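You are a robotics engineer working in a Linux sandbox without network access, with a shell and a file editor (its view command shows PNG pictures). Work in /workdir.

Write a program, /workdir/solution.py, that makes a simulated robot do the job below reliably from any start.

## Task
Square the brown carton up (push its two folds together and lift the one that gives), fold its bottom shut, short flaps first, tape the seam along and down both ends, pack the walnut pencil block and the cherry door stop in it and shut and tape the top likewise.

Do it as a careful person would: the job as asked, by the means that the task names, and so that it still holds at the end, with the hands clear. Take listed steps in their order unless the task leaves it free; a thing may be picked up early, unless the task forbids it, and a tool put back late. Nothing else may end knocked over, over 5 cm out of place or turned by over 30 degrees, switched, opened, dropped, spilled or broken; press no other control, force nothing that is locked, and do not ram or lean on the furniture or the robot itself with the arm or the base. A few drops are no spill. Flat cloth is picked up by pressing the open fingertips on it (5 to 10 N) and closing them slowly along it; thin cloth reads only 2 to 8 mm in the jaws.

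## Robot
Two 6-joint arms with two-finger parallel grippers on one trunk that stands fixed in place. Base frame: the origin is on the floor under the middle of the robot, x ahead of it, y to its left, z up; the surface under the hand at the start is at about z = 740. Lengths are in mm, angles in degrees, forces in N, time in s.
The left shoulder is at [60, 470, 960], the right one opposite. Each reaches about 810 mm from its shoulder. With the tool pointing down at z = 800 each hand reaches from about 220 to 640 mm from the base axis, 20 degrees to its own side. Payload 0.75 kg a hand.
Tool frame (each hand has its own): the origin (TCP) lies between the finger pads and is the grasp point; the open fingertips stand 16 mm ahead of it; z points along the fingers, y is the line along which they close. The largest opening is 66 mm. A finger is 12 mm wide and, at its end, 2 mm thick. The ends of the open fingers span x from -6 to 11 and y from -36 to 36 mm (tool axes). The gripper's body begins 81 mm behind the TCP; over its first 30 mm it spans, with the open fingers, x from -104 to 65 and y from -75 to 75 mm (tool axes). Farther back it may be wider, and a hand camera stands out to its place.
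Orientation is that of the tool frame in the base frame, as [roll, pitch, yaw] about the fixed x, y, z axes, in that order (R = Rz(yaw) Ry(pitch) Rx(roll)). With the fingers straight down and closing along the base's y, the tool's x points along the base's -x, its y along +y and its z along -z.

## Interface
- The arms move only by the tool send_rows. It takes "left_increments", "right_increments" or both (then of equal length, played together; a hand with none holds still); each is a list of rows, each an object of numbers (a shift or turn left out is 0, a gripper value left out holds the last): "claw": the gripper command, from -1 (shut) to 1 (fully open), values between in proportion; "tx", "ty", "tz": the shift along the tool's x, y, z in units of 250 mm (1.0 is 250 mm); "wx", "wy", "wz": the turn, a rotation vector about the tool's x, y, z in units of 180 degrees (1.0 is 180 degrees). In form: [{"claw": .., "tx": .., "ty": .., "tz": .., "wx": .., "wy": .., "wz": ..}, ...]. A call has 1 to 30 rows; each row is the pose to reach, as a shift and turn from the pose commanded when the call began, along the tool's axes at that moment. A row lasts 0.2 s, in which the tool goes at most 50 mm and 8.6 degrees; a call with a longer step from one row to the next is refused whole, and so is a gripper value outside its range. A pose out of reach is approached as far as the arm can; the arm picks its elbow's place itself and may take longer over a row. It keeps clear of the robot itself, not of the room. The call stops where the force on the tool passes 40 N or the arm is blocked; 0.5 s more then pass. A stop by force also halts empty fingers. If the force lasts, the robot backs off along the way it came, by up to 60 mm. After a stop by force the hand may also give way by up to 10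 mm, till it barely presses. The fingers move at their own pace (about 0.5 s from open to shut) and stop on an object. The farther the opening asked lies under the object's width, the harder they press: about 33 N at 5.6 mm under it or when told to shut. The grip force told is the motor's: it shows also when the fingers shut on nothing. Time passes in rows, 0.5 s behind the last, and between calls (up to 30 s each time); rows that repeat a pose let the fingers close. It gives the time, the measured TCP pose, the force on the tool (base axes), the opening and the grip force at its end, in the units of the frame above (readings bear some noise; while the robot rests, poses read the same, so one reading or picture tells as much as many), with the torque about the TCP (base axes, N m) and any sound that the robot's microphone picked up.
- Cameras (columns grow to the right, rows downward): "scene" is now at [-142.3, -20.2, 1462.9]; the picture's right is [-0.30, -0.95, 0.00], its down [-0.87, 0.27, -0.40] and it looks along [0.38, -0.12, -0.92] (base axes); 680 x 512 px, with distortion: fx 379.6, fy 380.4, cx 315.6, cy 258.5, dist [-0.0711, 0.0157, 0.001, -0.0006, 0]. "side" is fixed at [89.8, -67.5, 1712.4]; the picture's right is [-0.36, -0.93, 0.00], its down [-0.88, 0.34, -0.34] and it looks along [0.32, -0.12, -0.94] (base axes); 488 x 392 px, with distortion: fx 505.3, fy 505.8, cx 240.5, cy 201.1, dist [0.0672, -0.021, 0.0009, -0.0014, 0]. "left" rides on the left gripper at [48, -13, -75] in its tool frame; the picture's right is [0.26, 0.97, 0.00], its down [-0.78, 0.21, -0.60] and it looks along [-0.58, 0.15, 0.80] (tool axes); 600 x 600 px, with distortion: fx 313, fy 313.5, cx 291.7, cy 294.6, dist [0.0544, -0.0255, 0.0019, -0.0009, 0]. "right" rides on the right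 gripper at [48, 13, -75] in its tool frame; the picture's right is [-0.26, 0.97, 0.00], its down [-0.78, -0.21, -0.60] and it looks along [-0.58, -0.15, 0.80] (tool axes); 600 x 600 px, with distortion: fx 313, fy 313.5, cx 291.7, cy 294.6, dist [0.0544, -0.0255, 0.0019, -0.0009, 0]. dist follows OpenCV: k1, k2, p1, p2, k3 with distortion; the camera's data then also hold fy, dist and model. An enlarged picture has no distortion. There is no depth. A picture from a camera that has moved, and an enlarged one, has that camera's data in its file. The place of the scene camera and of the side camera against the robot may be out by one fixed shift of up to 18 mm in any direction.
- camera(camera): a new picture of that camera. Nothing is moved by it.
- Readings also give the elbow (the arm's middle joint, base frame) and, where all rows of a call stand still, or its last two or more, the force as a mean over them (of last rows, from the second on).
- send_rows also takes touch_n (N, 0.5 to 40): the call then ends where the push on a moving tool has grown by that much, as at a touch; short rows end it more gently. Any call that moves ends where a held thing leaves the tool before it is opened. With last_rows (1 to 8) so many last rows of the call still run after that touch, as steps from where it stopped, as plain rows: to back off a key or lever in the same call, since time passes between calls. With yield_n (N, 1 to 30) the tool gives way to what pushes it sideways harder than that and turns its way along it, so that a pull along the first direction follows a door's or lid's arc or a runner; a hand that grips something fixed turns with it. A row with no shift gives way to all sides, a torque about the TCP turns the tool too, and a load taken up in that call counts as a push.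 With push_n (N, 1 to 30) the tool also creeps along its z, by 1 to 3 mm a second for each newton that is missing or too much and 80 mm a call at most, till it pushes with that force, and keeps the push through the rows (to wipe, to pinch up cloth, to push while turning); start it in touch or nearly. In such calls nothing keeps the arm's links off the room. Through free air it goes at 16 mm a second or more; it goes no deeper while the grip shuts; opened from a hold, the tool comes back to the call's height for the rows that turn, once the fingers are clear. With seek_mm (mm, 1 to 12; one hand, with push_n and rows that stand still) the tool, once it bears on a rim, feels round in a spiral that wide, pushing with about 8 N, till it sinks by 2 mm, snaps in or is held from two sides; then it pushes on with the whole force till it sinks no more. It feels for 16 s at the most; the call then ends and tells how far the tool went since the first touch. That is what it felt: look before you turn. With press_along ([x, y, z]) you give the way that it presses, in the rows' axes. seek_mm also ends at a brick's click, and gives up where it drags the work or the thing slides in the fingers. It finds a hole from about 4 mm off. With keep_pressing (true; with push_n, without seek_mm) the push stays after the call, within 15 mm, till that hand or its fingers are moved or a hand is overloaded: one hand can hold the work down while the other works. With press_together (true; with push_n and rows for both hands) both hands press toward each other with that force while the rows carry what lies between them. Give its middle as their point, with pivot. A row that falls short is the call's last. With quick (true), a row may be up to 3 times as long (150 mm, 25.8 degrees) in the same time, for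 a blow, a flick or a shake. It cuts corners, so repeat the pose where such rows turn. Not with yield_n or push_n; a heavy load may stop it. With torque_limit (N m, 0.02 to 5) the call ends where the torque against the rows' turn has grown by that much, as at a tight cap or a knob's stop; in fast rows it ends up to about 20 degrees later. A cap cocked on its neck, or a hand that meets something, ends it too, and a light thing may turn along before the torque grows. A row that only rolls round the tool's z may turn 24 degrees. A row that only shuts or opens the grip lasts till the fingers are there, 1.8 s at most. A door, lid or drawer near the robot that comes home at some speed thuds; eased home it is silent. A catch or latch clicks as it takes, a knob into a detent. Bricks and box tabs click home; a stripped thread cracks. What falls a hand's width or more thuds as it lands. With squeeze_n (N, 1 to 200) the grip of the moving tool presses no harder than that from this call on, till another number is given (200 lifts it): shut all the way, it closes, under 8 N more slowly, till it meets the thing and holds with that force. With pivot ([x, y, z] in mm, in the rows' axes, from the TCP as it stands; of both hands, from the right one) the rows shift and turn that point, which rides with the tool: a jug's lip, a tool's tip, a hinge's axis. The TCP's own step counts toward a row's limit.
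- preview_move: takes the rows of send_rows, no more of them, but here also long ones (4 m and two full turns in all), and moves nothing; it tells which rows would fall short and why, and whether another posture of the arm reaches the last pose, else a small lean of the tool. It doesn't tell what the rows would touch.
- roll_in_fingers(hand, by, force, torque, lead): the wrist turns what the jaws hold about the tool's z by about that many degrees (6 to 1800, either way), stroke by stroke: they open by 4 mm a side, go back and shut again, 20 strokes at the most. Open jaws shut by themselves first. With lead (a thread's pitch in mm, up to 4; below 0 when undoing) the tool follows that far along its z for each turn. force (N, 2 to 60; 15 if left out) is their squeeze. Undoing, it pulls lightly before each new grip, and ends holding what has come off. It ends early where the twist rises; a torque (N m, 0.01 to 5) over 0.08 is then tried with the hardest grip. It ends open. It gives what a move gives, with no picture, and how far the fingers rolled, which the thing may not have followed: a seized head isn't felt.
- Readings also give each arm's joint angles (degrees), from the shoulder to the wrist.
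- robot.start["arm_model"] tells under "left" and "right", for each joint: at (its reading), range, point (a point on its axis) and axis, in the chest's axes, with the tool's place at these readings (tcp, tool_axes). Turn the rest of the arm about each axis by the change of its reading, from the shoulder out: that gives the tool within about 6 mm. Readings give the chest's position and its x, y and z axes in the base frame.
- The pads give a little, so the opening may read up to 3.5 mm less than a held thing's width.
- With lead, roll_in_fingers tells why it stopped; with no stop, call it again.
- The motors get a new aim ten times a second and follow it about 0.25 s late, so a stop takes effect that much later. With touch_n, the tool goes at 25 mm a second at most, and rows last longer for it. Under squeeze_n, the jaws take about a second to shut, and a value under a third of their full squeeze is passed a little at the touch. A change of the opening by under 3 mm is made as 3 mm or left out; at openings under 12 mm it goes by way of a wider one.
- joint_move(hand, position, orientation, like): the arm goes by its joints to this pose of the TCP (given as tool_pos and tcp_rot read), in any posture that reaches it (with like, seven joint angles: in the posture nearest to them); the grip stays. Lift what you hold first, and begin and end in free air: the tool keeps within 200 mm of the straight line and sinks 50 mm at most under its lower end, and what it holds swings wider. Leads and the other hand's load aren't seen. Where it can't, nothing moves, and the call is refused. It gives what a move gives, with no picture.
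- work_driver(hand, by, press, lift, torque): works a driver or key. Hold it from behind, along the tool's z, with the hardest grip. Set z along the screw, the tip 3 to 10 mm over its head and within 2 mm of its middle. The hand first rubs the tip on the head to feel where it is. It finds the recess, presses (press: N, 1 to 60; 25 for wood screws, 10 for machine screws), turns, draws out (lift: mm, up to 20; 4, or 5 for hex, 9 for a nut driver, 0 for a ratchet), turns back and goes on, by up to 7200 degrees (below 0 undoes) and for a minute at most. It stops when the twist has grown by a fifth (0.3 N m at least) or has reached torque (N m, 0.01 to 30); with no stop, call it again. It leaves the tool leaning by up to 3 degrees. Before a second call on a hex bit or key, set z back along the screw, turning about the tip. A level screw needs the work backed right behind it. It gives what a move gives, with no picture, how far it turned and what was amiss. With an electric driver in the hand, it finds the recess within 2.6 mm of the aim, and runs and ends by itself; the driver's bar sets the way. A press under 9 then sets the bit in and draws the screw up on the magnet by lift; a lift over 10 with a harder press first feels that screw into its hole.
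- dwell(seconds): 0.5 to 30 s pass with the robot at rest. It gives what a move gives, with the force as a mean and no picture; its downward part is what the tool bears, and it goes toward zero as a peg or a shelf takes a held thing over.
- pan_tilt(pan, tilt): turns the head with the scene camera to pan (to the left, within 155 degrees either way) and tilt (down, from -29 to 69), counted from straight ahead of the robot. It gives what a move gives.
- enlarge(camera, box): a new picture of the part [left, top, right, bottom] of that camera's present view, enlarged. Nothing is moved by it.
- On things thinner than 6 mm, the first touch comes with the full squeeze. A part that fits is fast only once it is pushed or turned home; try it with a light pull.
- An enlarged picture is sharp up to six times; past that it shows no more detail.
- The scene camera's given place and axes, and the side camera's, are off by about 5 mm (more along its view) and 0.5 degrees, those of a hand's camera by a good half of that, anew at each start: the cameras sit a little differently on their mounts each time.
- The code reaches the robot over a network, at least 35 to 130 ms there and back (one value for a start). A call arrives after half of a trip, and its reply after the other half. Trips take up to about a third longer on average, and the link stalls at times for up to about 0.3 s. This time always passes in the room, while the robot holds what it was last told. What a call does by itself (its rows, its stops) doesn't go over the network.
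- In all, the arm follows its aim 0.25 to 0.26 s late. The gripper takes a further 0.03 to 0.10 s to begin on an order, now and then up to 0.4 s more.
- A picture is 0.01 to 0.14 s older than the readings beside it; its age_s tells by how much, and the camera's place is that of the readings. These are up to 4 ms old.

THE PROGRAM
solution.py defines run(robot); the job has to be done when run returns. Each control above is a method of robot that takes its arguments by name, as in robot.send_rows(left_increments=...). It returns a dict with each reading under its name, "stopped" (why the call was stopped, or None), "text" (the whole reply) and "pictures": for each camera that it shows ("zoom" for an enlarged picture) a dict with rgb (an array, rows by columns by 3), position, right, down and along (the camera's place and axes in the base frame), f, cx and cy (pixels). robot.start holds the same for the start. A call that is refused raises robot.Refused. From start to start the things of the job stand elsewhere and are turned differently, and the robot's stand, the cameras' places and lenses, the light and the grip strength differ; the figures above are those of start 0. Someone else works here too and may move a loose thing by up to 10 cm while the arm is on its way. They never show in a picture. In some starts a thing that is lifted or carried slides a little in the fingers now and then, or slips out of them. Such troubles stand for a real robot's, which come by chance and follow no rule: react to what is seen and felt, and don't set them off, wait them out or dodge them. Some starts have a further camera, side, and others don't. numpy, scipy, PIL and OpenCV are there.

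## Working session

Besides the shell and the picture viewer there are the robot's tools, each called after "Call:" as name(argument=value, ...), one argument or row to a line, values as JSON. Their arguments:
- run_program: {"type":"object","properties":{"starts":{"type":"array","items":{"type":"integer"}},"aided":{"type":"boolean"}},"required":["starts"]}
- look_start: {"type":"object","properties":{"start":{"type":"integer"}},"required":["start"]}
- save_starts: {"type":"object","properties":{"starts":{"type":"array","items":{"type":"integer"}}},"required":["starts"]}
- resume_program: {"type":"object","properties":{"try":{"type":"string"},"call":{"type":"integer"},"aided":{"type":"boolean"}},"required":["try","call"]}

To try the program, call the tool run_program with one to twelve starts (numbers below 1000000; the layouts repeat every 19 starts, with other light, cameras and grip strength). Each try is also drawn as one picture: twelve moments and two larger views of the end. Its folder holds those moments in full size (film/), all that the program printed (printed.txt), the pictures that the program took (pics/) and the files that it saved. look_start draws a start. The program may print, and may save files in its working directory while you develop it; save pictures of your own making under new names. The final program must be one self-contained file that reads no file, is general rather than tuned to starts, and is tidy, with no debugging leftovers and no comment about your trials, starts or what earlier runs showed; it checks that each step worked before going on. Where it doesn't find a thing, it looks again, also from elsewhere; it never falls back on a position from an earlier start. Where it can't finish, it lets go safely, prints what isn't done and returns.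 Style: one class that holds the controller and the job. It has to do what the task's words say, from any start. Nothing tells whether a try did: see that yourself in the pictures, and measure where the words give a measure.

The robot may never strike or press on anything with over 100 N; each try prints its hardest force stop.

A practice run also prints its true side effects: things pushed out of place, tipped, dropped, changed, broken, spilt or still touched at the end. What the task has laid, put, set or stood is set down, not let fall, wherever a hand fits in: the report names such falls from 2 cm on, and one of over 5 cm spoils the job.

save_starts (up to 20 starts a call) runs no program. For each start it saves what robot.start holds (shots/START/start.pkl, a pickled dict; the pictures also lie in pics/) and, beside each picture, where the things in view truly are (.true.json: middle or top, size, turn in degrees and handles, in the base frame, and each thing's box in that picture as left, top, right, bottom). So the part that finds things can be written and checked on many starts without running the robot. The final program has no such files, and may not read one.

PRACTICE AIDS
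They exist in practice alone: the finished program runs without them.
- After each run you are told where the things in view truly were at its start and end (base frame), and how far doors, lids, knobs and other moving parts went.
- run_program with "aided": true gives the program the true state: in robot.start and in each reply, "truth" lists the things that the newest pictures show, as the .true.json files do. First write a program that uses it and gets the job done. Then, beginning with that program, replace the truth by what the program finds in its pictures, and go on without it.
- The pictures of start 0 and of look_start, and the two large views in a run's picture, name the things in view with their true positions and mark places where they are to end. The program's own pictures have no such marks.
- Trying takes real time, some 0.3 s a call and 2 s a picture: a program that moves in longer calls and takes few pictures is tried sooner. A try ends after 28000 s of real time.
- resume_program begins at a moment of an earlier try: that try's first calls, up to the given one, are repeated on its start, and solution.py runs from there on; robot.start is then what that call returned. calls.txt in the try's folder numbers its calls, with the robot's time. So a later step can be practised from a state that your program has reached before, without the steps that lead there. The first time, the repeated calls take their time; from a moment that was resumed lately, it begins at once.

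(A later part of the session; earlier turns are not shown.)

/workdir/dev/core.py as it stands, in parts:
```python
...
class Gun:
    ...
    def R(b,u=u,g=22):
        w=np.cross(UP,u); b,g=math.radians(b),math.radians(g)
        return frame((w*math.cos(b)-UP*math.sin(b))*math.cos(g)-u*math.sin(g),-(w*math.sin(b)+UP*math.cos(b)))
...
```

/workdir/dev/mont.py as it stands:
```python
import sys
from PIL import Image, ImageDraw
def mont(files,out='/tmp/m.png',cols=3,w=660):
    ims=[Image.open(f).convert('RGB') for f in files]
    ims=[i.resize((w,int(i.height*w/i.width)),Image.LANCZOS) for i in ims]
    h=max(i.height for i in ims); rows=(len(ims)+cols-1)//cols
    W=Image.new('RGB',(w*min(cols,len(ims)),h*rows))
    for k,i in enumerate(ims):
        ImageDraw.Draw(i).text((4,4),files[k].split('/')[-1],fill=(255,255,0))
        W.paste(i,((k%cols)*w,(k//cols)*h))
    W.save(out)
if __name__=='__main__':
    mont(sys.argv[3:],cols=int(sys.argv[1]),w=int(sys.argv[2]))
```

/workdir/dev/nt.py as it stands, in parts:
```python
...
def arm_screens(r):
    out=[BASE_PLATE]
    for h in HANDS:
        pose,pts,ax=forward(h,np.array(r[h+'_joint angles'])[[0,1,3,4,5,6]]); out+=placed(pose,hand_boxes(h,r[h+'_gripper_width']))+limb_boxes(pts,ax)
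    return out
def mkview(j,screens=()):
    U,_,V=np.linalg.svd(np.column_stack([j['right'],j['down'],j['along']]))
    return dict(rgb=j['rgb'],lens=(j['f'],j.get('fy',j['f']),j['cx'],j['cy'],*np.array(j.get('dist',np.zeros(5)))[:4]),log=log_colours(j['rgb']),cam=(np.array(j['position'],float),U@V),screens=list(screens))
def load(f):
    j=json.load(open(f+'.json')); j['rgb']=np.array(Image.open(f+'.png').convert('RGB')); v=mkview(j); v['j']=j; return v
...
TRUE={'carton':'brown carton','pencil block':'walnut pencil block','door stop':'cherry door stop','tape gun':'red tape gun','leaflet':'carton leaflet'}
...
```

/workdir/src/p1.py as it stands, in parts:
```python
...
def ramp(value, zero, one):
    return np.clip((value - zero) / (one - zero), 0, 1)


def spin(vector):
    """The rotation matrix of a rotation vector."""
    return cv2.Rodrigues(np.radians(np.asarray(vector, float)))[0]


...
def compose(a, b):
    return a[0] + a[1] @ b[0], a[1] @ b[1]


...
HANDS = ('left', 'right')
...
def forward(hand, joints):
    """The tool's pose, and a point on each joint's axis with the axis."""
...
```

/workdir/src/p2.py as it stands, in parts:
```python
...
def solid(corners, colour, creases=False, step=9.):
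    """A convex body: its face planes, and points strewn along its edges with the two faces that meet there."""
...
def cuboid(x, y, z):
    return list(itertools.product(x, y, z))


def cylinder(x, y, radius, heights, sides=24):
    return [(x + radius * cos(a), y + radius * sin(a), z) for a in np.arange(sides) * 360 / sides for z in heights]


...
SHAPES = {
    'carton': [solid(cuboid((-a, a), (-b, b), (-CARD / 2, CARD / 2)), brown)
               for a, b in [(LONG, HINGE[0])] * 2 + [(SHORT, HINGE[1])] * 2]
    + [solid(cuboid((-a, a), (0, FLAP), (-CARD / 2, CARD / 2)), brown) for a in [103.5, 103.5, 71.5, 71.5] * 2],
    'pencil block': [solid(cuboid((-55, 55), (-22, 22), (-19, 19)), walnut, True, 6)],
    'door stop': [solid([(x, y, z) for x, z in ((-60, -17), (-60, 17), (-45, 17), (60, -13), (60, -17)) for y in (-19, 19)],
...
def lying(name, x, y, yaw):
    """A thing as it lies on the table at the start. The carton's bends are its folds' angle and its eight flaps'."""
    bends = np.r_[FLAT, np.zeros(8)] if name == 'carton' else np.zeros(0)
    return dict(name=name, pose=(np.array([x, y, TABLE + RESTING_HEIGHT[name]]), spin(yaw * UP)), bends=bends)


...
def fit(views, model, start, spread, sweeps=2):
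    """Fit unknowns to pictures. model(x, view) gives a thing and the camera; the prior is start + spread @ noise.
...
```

View /tmp/m.png

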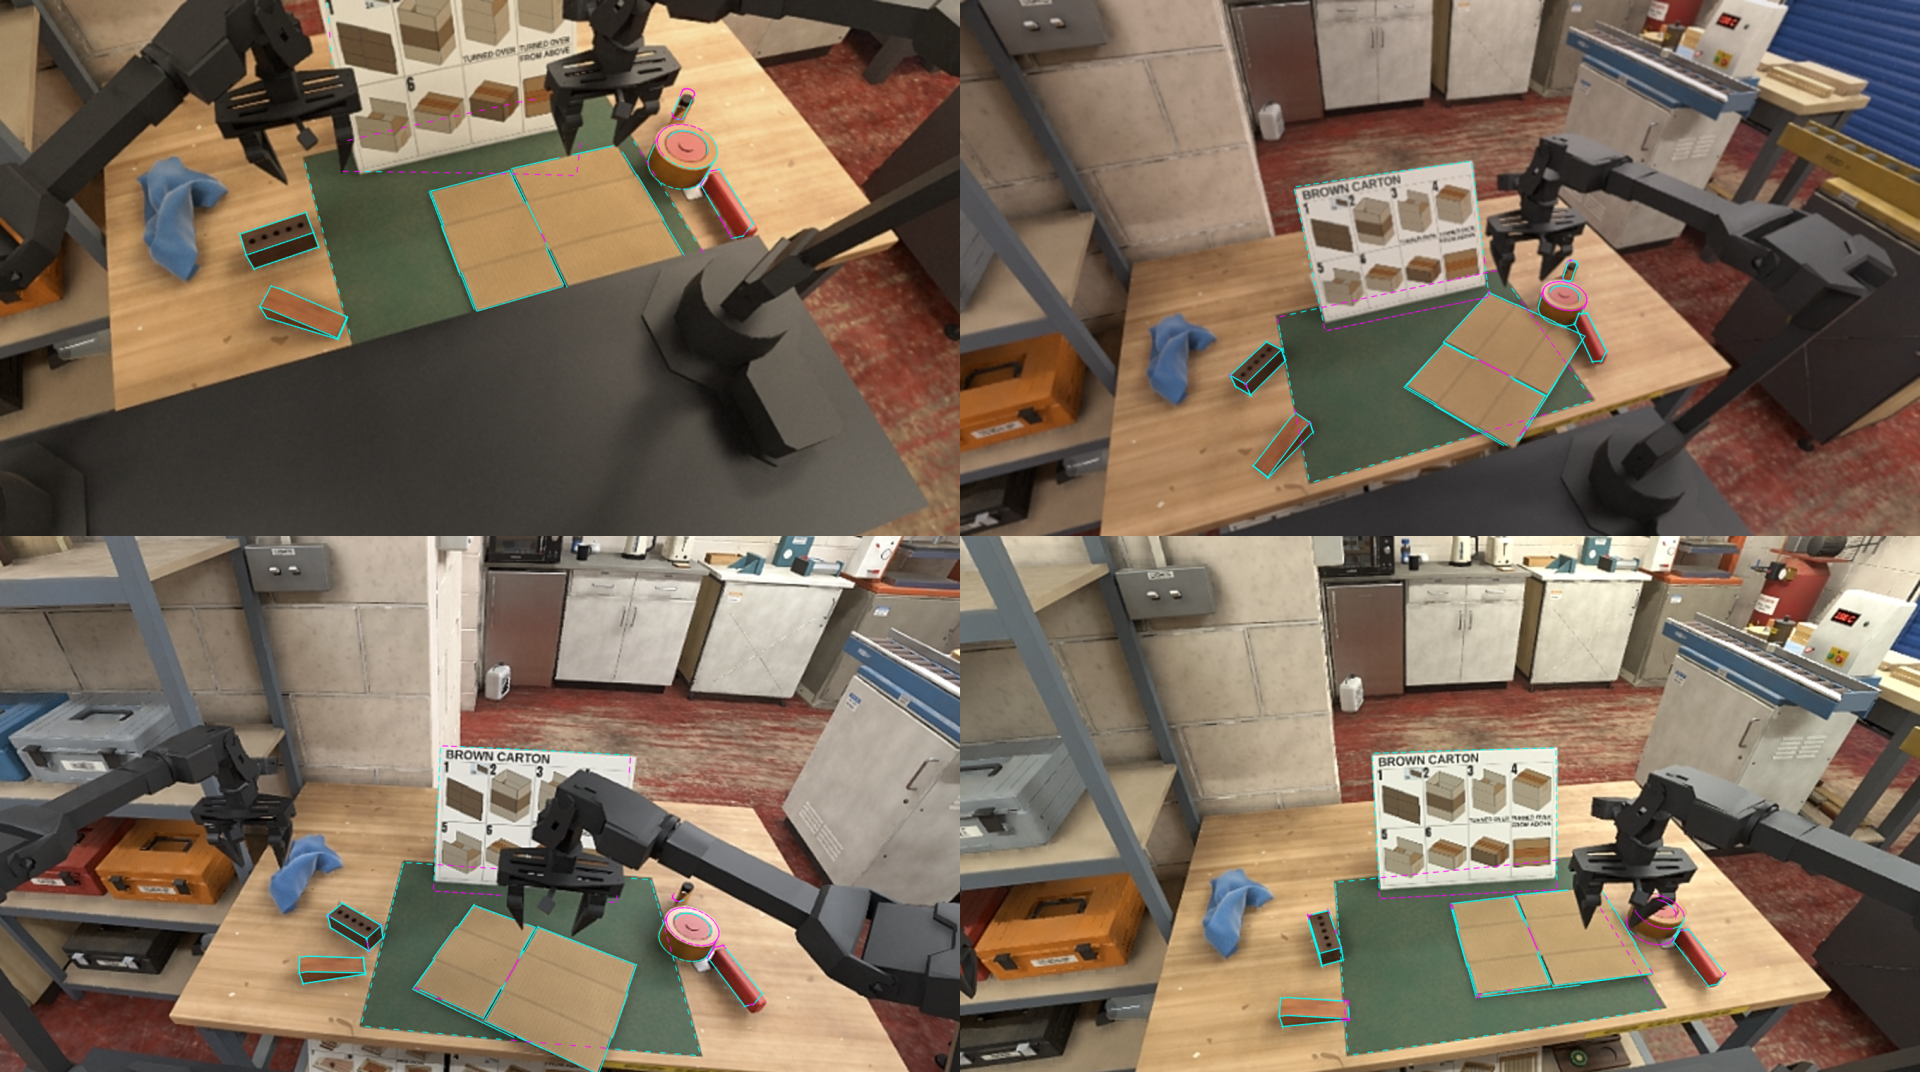

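```bash
cd /workdir/dev; cat > b4.py <<'E'
exec(open('/workdir/dev/nt.py').read())
D=[]
for n in range(19):
    r=pickle.load(open(f'/workdir/shots/{n}/start.pkl','rb')); T={}
    for c in('scene','side','left','right'): T.update({t['name']:t for t in json.load(open(f'/workdir/shots/{n}/pics/000_{c}.true.json'))['things']})
    th={k:lying(k,*T[t]['centre'][:2],T[t]['yaw']) for k,t in TRUE.items() if t in T}
    if 'carton' not in th: continue
    for c in('scene','side','right'):
        v=mkview(r['pictures'][c],arm_screens(r) if c!='right' else arm_screens(r)[:1]+arm_screens(r)[15:23]); V=[dict(v,th=th[k]) for k in('carton','pencil block','door stop')]
        cam=lambda x:(v['cam'][0]+x[:3],spin(x[3:])@v['cam'][1])
        f=fit(V,lambda x,u:(u['th'],cam(x)),np.zeros(6),np.diag([10,10,10]+[.5 if c!='right' else 3]*3),3)
        if f['match']>.65 and f['hits']>80: v['cam']=cam(f['x']); D.append((n,c,v,th))
pickle.dump(D,open('/tmp/b4.pkl','wb')); print(len(D),sum(d[1]=='right' for d in D))
E
python3 b4.py; cat > b5.py <<'E'
exec(open('/workdir/dev/nt.py').read())
D=pickle.load(open('/tmp/b4.pkl','rb'))
def test(name,body,sd,tag):
    SHAPES['tmp']=[body]; V=[dict(v,pose=th[name]['pose']) for n,c,v,th in D if name in th]
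    f=fit(V,lambda x,v:(dict(name='tmp',bends=np.zeros(0),pose=compose(v['pose'],(x[:3],spin(x[3:])))),v['cam']),np.zeros(6),np.diag(sd),2); print(tag,f['x'],round(f['match'],3))
for r in(50,51,52,53,54): test('tape gun',solid(cylinder(38,11,r,(-25,25)),amber,True),[8,8,3,0,0,0],('roll',r))
for r in(33,35,37): test('tape gun',solid(cylinder(38,11,r,(24,26)),red),[8,8,3,0,0,0],('hub',r))
for r in(10,11.5,13): test('tape gun',solid(cylinder(142,-51,r,(-25,25),12),black),[8,8,3,0,0,0],('roller',r))
for l,w,h in((59,10.5,16.5),(56,10.5,16.5),(62,10.5,16.5),(59,9.5,16.5),(59,11.5,16.5),(59,10.5,15)): test('tape gun',solid(cuboid((-94-l,-94+l),(-17-w,-17+w),(-h,h)),red,False,6),[8,4,2,0,0,0],('handle',l,w,h))
for d in(60,68,76): test('leaflet',solid([(x, y + e, z) for x in (-210, 210) for y, z in ((-d, -132), (d, 132)) for e in (0, 2)], white, False, 20),[8,25,3,0,0,0],('leaf',d))
E
python3 b5.py
```

```text
50 16
('roll', 50) [-1.8 -0.  -4.   0.   0.   0. ] 0.429
('roll', 51) [-1.9 -1.  -3.3  0.   0.   0. ] 0.457
('roll', 52) [-1.7 -1.5 -2.8  0.   0.   0. ] 0.479
('roll', 53) [-1.6 -1.7 -2.4  0.   0.   0. ] 0.481
('roll', 54) [-0.6 -2.4 -2.3  0.   0.   0. ] 0.47
('hub', 33) [-3.2 -1.8 -2.8  0.   0.   0. ] 0.637
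('hub', 35) [-1.8 -1.6 -3.3  0.   0.   0. ] 0.783
('hub', 37) [-1.8 -1.9 -3.2  0.   0.   0. ] 0.805
('roller', 10) [-0.4  0.6 -3.4  0.   0.   0. ] 0.573
('roller', 11.5) [-1.9  1.8 -3.2  0.   0.   0. ] 0.579
('roller', 13) [-2.3  2.3 -3.3  0.   0.   0. ] 0.545
('handle', 59, 10.5, 16.5) [ 5.4 -0.8 -2.6  0.   0.   0. ] 0.633
('handle', 56, 10.5, 16.5) [-1.2 -0.8 -2.3  0.   0.   0. ] 0.616
('handle', 62, 10.5, 16.5) [ 6.1 -0.9 -2.8  0.   0.   0. ] 0.669
('handle', 59, 9.5, 16.5) [ 4.2 -0.5 -1.8  0.   0.   0. ] 0.662
('handle', 59, 11.5, 16.5) [ 5.9 -1.2 -2.4  0.   0.   0. ] 0.586
('handle', 59, 10.5, 15) [ 4.3 -0.7 -2.2  0.   0.   0. ] 0.678
('leaf', 60) [ -0.2 -36.6   1.    0.    0.    0. ] 0.653
('leaf', 68) [  0.1 -27.5  -0.2   0.    0.    0. ] 0.758
('leaf', 76) [  0.3 -21.9   0.7   0.    0.    0. ] 0.852
```

```bash
cd /workdir/dev; cat > b5.py <<'E'
exec(open('/workdir/dev/nt.py').read())
D=pickle.load(open('/tmp/b4.pkl','rb'))
def test(name,body,sd,tag):
    SHAPES['tmp']=[body]; V=[dict(v,pose=th[name]['pose']) for n,c,v,th in D if name in th]
    f=fit(V,lambda x,v:(dict(name='tmp',bends=np.zeros(0),pose=compose(v['pose'],(x[:3],spin(x[3:])))),v['cam']),np.zeros(6),np.diag(sd),2); print(tag,f['x'],round(f['match'],3))
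def orange(c): return ramp(c[..., 1], .1, .2) * ramp(c[..., 2], .15, .28)
for h in(24,25,26): test('tape gun',solid(cylinder(36.5,9.5,52.5,(-h,h)),orange,True),[3,3,3,0,0,0],('roll',h))
def bar(a,b,w,h,c): return [(x,-17.7+sy*y,sz*z) for x,k in((a,c),(a+c,0),(b-c,0),(b,c)) for y,z in((w-k,h-c-k/2),(w-c-k/2,h-k)) for sy in(1,-1) for sz in(1,-1)]
for a,b,w,h,c in((-153,-26,11,17,2.5),(-153,-23,11,17,2.5),(-153,-29,11,17,2.5),(-153,-26,11,17,3.5),(-153,-26,10,17,2.5),(-153,-26,11,16,2.5),(-153,-26,10,16,2.5)): test('tape gun',solid(bar(a,b,w,h,c),red,False,6),[3,3,2,0,0,2],('handle',a,b,w,h,c))
for d in(76,80,84): test('leaflet',solid([(x, y + e-20, z) for x in (-210, 210) for y, z in ((-d, -132), (d, 132)) for e in (0, 2)], white, False, 20),[8,8,3,0,0,0],('leaf',d))
for a,b in((45,4),(60,4),(45,2),(45,6),(35,4),(52,3)): test('door stop',solid([(x, y, z) for x, z in ((-60, -17), (-60, 17), (-a+.1, 17), (60, -17+b), (60, -17)) for y in (-19, 19)],cherry, True, 6),[2,2,2,0,0,0],(a,b))
E
python3 b5.py; ls ../runs/003_start14/*.json; python3 -c "
import json
for n in 'g_all g_top g_right g_front g_left'.split():
    j=json.load(open('/workdir/runs/003_start14/'+n+'.json')); print(n,j['position'],j['along'])"
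```

```text
('roll', 24) [-0.5  0.3 -2.5  0.   0.   0. ] 0.61
('roll', 25) [-0.4  0.  -2.9  0.   0.   0. ] 0.602
('roll', 26) [-0.3 -0.2 -3.3  0.   0.   0. ] 0.585
('handle', -153, -26, 11, 17, 2.5) [ 1.5 -0.3 -2.1  0.   0.  -0.1] 0.719
('handle', -153, -23, 11, 17, 2.5) [ 0.6 -0.9 -2.5  0.   0.  -0.3] 0.713
('handle', -153, -29, 11, 17, 2.5) [ 2.8  0.3 -2.2  0.   0.   0.3] 0.71
('handle', -153, -26, 11, 17, 3.5) [ 1.8 -0.2 -2.2  0.   0.   0.1] 0.743
('handle', -153, -26, 10, 17, 2.5) [ 1.6 -0.3 -2.2  0.   0.  -0. ] 0.747
('handle', -153, -26, 11, 16, 2.5) [ 1.8 -0.8 -2.3  0.   0.  -0.2] 0.75
('handle', -153, -26, 10, 16, 2.5) [ 2.  -0.6 -2.9  0.   0.   0.1] 0.767
('leaf', 76) [ 0.3 -1.9  0.7  0.   0.   0. ] 0.852
('leaf', 80) [0.3 1.3 0.9 0.  0.  0. ] 0.723
('leaf', 84) [0.1 4.6 2.6 0.  0.  0. ] 0.631
(45, 4) [ 0.5  0.1 -0.3  0.   0.   0. ] 0.806
(60, 4) [0.7 0.1 0.8 0.  0.  0. ] 0.789
(45, 2) [0.6 0.1 0.2 0.  0.  0. ] 0.808
(45, 6) [ 0.4  0.1 -0.9  0.   0.   0. ] 0.781
(35, 4) [ 0.4  0.1 -1.1  0.   0.   0. ] 0.794
(52, 3) [0.7 0.1 0.5 0.  0.  0. ] 0.805
../runs/003_start14/g_all.json
../runs/003_start14/g_front.json
../runs/003_start14/g_left.json
../runs/003_start14/g_right.json
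../runs/003_start14/g_right2.json
../runs/003_start14/g_top.json
g_all [367.0, -479.5, 1019.3] [-0.0241, -0.0057, -0.9997]
g_top [462.3, -480.0, 952.7] [0.0356, -0.0028, -0.9993]
g_right [471.8, -647.9, 891.9] [-0.0082, 0.7945, -0.6073]
g_front [582.1, -371.1, 929.9] [-0.4914, -0.4786, -0.7277]
g_left [470.5, -311.6, 892.2] [-0.0114, -0.795, -0.6065]
```

```bash
cd /workdir/dev; cat > b6.py <<'E'
exec(open('/workdir/dev/nt.py').read())
np.set_printoptions(precision=2)
def gravity(h,q):
    (P,R),pt,ax=forward(h,q); S,E,W=pt[0],pt[2],pt[3]; tau=np.zeros(6)
    for X,m,n in(((S+E)/2,.8,2),((E+W)/2,.8,3),(W+R[:,2]*60-R[:,0]*15,.8,6)):
        for j in range(n): tau[j]+=np.cross((X-pt[j])/1000,[0,0,-9.81*m])@ax[j]
    return tau
for run in('059_start15','059_start3'):
  L=pickle.load(open(f'../runs/{run}/cal.pkl','rb'))
  for h in HANDS:
    rows=[]; lean=np.zeros(6)
    for e in L:
        if e['h']!=h or any(q is None for q in e['path']): continue
        Q=np.array(e['path'])
        for dq in np.diff(Q,axis=0): lean=np.clip(lean+dq/np.array([.15,.8,.5,.25,.25,.2]),-1,1)
        rows.append((lean.copy(),e['q']-Q[-1],gravity(h,Q[-1]),e['tag']=='big'))
    le,er,ta,big=map(np.array,zip(*rows)); out=[]
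    for j in range(6):
        for s in(-1,1):
            m=le[:,j]==s; A=np.c_[np.ones(m.sum()),ta[m,j]]; c=np.linalg.lstsq(A,er[m,j],rcond=None)[0]; out.append('%+.2f%+.2ft(%.2f,%.2f)'%(*c,er[m,j].std(),(er[m,j]-A@c).std()))
    print(run,h,'tau',ta.mean(0),ta.std(0)); print('  ',' '.join(out[:6])); print('  ',' '.join(out[6:]))
E
python3 b6.py
```

```text
059_start15 left tau [ 0.    7.86  3.59 -0.13  0.17 -0.  ] [0.   1.12 0.21 0.13 0.11 0.03]
   +0.11+0.00t(0.10,0.10) -0.11+0.00t(0.10,0.10) -1.07+0.34t(0.43,0.25) -3.07+0.39t(0.71,0.56) +4.58-1.37t(1.27,1.24) +4.73-1.56t(0.66,0.59)
   +0.38-0.07t(0.28,0.28) +0.16+1.42t(0.49,0.46) +0.43+0.46t(0.40,0.40) +0.15+0.28t(0.69,0.69) +0.03+1.52t(0.54,0.53) -0.31-2.39t(0.33,0.32)
059_start15 right tau [ 0.    5.59  3.28  0.05  0.05 -0.  ] [0.   1.44 0.22 0.17 0.12 0.03]
   +0.03+0.00t(0.14,0.14) -0.22+0.00t(0.16,0.16) -0.03+0.18t(0.30,0.17) -0.48-0.00t(0.17,0.17) +0.10+0.12t(0.22,0.21) +0.18-0.18t(0.19,0.19)
   +0.55-1.45t(0.32,0.22) +0.21-1.11t(0.36,0.32) +0.10+0.56t(0.28,0.27) -0.25-0.46t(0.29,0.28) -0.07+0.64t(0.40,0.40) -0.46+3.42t(0.33,0.32)
059_start3 left tau [ 0.    7.62  3.53 -0.07  0.19  0.01] [0.   1.09 0.21 0.12 0.11 0.04]
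   +0.13+0.00t(0.12,0.12) -0.04+0.00t(0.08,0.08) -0.80+0.31t(0.36,0.17) -1.68+0.19t(0.49,0.45) +5.80-1.59t(0.90,0.85) +3.82-1.34t(0.62,0.55)
   +0.24-0.55t(0.38,0.38) -0.19+0.39t(0.22,0.22) +0.42+0.85t(0.38,0.37) -0.11+1.36t(0.55,0.53) +0.26+0.83t(0.29,0.28) -0.18+2.58t(0.31,0.30)
059_start3 right tau [ 0.    5.06  3.23 -0.02  0.04  0.  ] [0.   1.62 0.34 0.14 0.15 0.02]
   +0.21+0.00t(0.17,0.17) -0.16+0.00t(0.12,0.12) +0.09+0.17t(0.27,0.12) -0.46+0.04t(0.16,0.15) -0.19+0.16t(0.25,0.25) -0.42+0.02t(0.16,0.15)
   +0.29-1.58t(0.31,0.21) -0.28-2.19t(0.43,0.35) +0.19+0.14t(0.25,0.25) -0.08-0.42t(0.22,0.21) +0.10+4.15t(0.38,0.38) -0.34+2.21t(0.30,0.30)
```

```bash
cd /workdir/dev; cat > b7.py <<'E'
exec(open('/workdir/dev/nt.py').read())
rows=[]
for run in('059_start15','059_start3'):
  for e in pickle.load(open(f'../runs/{run}/cal.pkl','rb')):
    q=e['path'][-1]
    if q is not None and e['h']=='left' and q[2]<50: rows.append(np.r_[q[2],q[4],e['q']-q,e['pose'][0]-forward('left',q)[0][0]])
rows=np.array(sorted(rows,key=lambda r:r[0])); print(rows[:42:2])
E
python3 b7.py
```

```text
[[ 18.   64.5  -0.1   1.6  -3.7   0.7   2.   -0.9  -1.2  -0.5   1.8]
 [ 22.5  93.9  -0.1   1.   -2.3   0.1   1.2  -0.2   0.8  -0.1   2.5]
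 [ 26.8  53.6  -0.    1.3  -3.   -0.9   1.7   0.5   1.8  -0.1   2.8]
 [ 29.5  53.4   0.1   2.7  -2.3  -0.5   1.2   0.3  -1.6  -0.4 -19.3]
 [ 30.4  53.1  -0.1   2.6  -2.6   0.1   1.6  -0.6   0.8   0.7 -17.2]
 [ 30.6  80.5   0.   -0.9   1.6  -0.1  -0.7  -0.3  -0.7   2.1   0.8]
 [ 34.9  53.3   0.    0.1  -0.3  -0.3   0.5   0.5  -0.3   0.8   0.4]
 [ 36.9  65.    0.1   1.2  -2.6   0.    1.8   0.   -0.5  -1.4   2.2]
 [ 40.8  85.3   0.1  -0.8   1.3   0.5  -0.8   0.1  -3.   -0.8   0.7]
 [ 42.1  76.9   0.2   1.6  -0.4  -0.    0.1   0.1  -0.9  -0.9 -14.3]
 [ 42.5  86.   -0.    1.6   0.1   0.3  -0.1  -0.2  -0.7   0.3 -16.2]
 [ 43.4  83.5  -0.1  -0.1   0.1   0.4  -0.1   0.1  -1.1  -0.    1. ]
 [ 44.2  66.8  -0.1   2.   -1.1   0.4  -0.2   0.1   1.6  -2.  -14.8]
 [ 44.8  75.8   0.2   0.1  -0.3   0.2  -0.1   0.   -1.2  -2.    2.8]
 [ 45.4  85.4  -0.1   1.2   0.3   0.3  -0.3  -0.2  -0.5  -0.4 -12.6]
 [ 46.4  81.2   0.1  -0.2   0.3   0.5   0.3   0.1  -3.6   0.    0.4]
 [ 47.8  80.8   0.1   0.2  -1.1   0.3   0.4   0.6  -0.6  -3.6   4. ]]
```

```bash
cd /workdir/runs; for r in 020 021 022 023 024 025; do echo "== $r"; grep -E "floor|heights|gap" ${r}_start15/printed.txt | cut -c1-130 | head -14; done; echo; cut -c1-200 029_start15/printed.txt | head -30; cut -c1-200 032_start15/printed.txt | head -14
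```

```text
== 020
== 021
== 022
== 023
== 024
== 025
floor 740.4251454988491 745.9351489078815
heights 0.7193608695622515 1.900180096300005
12 0 z 1.6 1.6 gap 383 [-1.9, 11.8, 1.1] [0.2, -11.6, 1.8] 2.0
18 15 z 2.6 10.4 gap 382 [-1.3, 16.9, 0.3] [2.6, -14.9, -2.2] 5.2
24 22 z 4.7 18.2 gap 381 [-2.8, 24.0, 0.9] [1.8, -21.3, -1.1] 8.7
26 35 z 5.9 29.9 gap 380 [-1.2, 22.5, -0.6] [0.0, -20.2, 0.3] 13.4

over t 88.4 C [432.0, -70.0, 742.0] -101.0 0 W [135, 135] B [0, 0, 0, 0] T [0, 0, 1, 0]
rel t 94.1 C [435.0, -57.0, 742.0] -101.0 0 W [84, 84] B [0, 0, 0, 0] T [0, 0, 1, 0]
later t 122.7 C [435.0, -57.0, 742.0] -101.0 0 W [84, 84] B [0, 0, 0, 0] T [0, 0, 1, 0]
SAVED sq 69
[434. -65. 818.] [[-19.6  98.1   0. ]
 [-98.1 -19.6   0. ]
 [  0.    0.  100. ]]
err {'left': array([-3.7,  2.9, -8. ]), 'right': array([-2.5, -3.6, -2.2])}
clamp l t 135.4 p [450.3  55.  821.2] dp [ 13.9  20.1 -12.1] dR [1.  1.2 3. ] F [-0.9, 6.8, 1.0] w 65.8
clamp r t 135.4 p [ 404.5 -183.4  821.5] dp [  2.4 -12.5  -7.4] dR [-0.9  1.7 -1.9] F [-3.0, -6.7, 1.4] w 66.0
0 [435.  -55.5 818.5] [ 97.  -24.4  -0. ] 94.7 [3.6, 4.0, -4.4] [1.5, -3.0, -2.9]
55 [414.5 -75.5 856. ] [ 98.9 -14.5  -0.2] 120.9 [-4.5, 4.0, 0.2] [-3.1, -2.3, 4.5]
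90 [406.  -71.5 860.5] [99.8 -6.1 -0.1] 121.4 [-4.3, 5.3, 1.7] [-2.5, -3.1, 0.9]
down [406.  -69.5 860. ] [99.8 -6.1 -0.1]
 l t 148.5 p [424.5  40.3 876.4] dp [ 3.4  6.2 -5.8] dR [0.9 0.3 0.1] F [1.3, 0.8, 1.2] w 65.8
 r t 148.5 p [ 389.5 -179.9  873.2] dp [ 1.5 -4.8 -3. ] dR [-0.2  0.3 -0.3] F [0.6, -3.0, 1.4] w 66.0
free [421.5 -73.  818. ] [ 97.3 -22.9  -0. ]
 t 154.5 C [423.0, -66.0, 742.0] -103.0 0 W [84, 84] B [0, 0, 0, 0] T [0, 0, 1, 0]
SAVED stand 98
 l t 126.8 p [ 326.3  211.2 1010.3] dp [ 0.2  0.6 -1. ] dR [0.1 0.  0.2] F [0.4, 0.2, 1.8] w 0.0
 r t 126.8 p [ 393.9 -338.1  990.2] dp [-1.   0.8 -2.1] dR [ 0.6  0.6 -0.1] F [1.0, -0.2, -0.4] w 50.2
in r t 135.0 p [329.6 -50.5 898.3] dp [2.4 1.9 7. ] dR [ 0.4 -0.5 -0.2] F [0.3, -0.3, 1.1] w 66.0
shut r t 137.4 p [330.3 -51.3 902.1] dp [3.1 1.1 0.8] dR [-1.5 -1.2  0.3] F [-0.4, 0.3, 2.0] w 3.4
 t 137.4 C [435.0, -41.0, 742.0] -109.0 0 W [83, 83] B [0, 0, 0, -14] T [0, 0, 1, 0]
hang [ 419.5 -107.5  892.5] [  3.  -16.5 -98.6]
 t 142.4 C [350.0, -76.0, 885.0] -92.0 88 W [66, 66] B [0, 0, 0, -2] T [-1, 0, 1, 0]
down [ 421.5 -108.   879.5] [ -7.  -13.2 -98.9]
 r t 144.6 p [ 495.2 -139.3  988.2] dp [ 8.2 -3.3 14.9] dR [ 1.3 -1.2 -1.2] F [3.0, -2.6, 14.0] w 2.4
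 t 144.6 C [350.0, -79.0, 881.0] -92.0 94 W [70, 70] B [0, 0, 0, 4] T [-1, 0, 1, 3]
pushed t 151.8 C [347.0, -184.0, 893.0] -91.0 94 W [110, 110] B [0, 0, 0, 4] T [-1, 0, 1, 3]
left off t 156.1 C [341.0, -114.0, 885.0] -92.0 94 W [83, 83] B [0, 0, 0, 4] T [-1, 0, 1, 3]
free [ 410.  -137.5  866. ] [[   3.8   -0.    99.9]
 [ -99.9    0.     3.8]
```

```bash
cd /workdir/runs; python3 ../dev/mont.py 3 620 058_start15/e.png 058_start15/f.png 002_start4/leaf_zoom.png; cut -c1-170 058_start15/printed.txt | tail -22
```

```text
25 roller [ 4.8 36.5 16.2] axis [3.3 9. ] al 22 lever [ -57.   49. -232.] F [-4.4  4.2  2.7] M [-0.2 -0.2  0.1] 22.4 
60 roller [36.8 42.2 16.3] axis [2.9 9. ] al 23 lever [ -60.   48. -231.] F [-4.5  3.4  1.8] M [-0.1  1.  -0.4] 22.3 
90 roller [63.8 46.  16.4] axis [2. 9.] al 24 lever [ -63.   47. -230.] F [-2.9  4.6  2.5] M [ 0.6  1.6 -0.1] 22.1 
104 roller [75.8 51.8 16.5] axis [1.9 9. ] al 24 lever [ -65.   47. -230.] F [-2.5  4.5  1.5] M [ 0.5  1.8 -0.2] 22.1 
SAVED end 543
off roller [116.7  31.8   3.4] axis [-3.6  3. ] al 22 lever [ -57.   18. -237.] F [-1.7  4.8 -2.2] M [-0.5 -2.5  0.1] 21.8 
tilted roller [145.    6.2  18.2] axis [-1.2  2. ] al 89 lever [-240.    1.  -36.] F [-1.1 -2.1 -1.6] M [ 0.1 -5.4 -0.9] 21.8 
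set roller [138.9   1.1  -4.3] axis [-0.2  1. ] al 88 lever [-239.    4.  -43.] F [ 0.4  1.6 -3.4] M [-0.7 -4.2  0.3] 21.8 
set roller [135.2   1.5  -7.4] axis [0.6 1. ] al 88 lever [-240.    6.  -44.] F [ 0.9  1.9 -5.1] M [-0.8 -4.5  0.6] 21.8 
SAVED set 558
120 roller [121.5  -0.2  -7.9] axis [0.6 0. ] al 89 lever [-239.    5.  -41.] F [ 1.4  2.2 -7.2] M [-0.9 -4.5  0.9] 21.8 
110 roller [120.3   1.4 -12.9] axis [ 1.  -1.1] al 87 lever [-238.    7.  -46.] F [10.   1.6 -6.1] M [-0.9 -7.   2.5] 21.8  rip
-25 roller [119.    5.8 -25.9] axis [1.6 0. ] al 87 lever [-238.   10.  -47.] F [ 8.3 -0.6 -2.5] M [-1.1 -6.   0.3] 21.8  rip
-42 roller [118.7   3.4 -40.2] axis [1.4 0. ] al 88 lever [-238.    9.  -44.] F [ 7.6 -1.7 -2.4] M [-1.  -5.6  0.3] 21.8  rip
-60 roller [118.7   3.9 -57.3] axis [ 1.7 -0. ] al 88 lever [-238.    9.  -43.] F [ 6.4 -2.5 -1.2] M [-1.1 -5.3  0.2] 21.8 
SAVED down 575
125 roller [123.2  -2.5 -58.4] axis [-0. -0.] al 88 lever [-238.    3.  -43.] F [-0.7 -2.1 -2.3] M [-0.5 -5.3 -0.9] 21.8 
160 roller [158.7   0.  -58.4] axis [0.6 0. ] al 88 lever [-238.    5.  -42.] F [-0.5 -1.2 -2.6] M [-0.3 -5.5 -0.4] 21.8 
200 roller [197.4   0.6 -57.4] axis [0.6 0. ] al 88 lever [-238.    6.  -42.] F [-2.1 -2.4 -2.7] M [-0.3 -5.7 -0.5] 21.8 
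240 roller [238.7   2.8 -58.4] axis [0.6 0. ] al 88 lever [-238.    8.  -42.] F [-2.4 -2.2 -2.2] M [ 0.3 -5.4 -0.5] 21.8  snap
end t 613.2 [ 396. -138.  866.] 77 W 92 [90, 90, 90, 90] [-1, 0, 3, 0] [ 3.  6. 20.] [-2.  3. -2.] [31. 12. 27.] [-1.  2. -5.] 21.8
SAVED away 592
```

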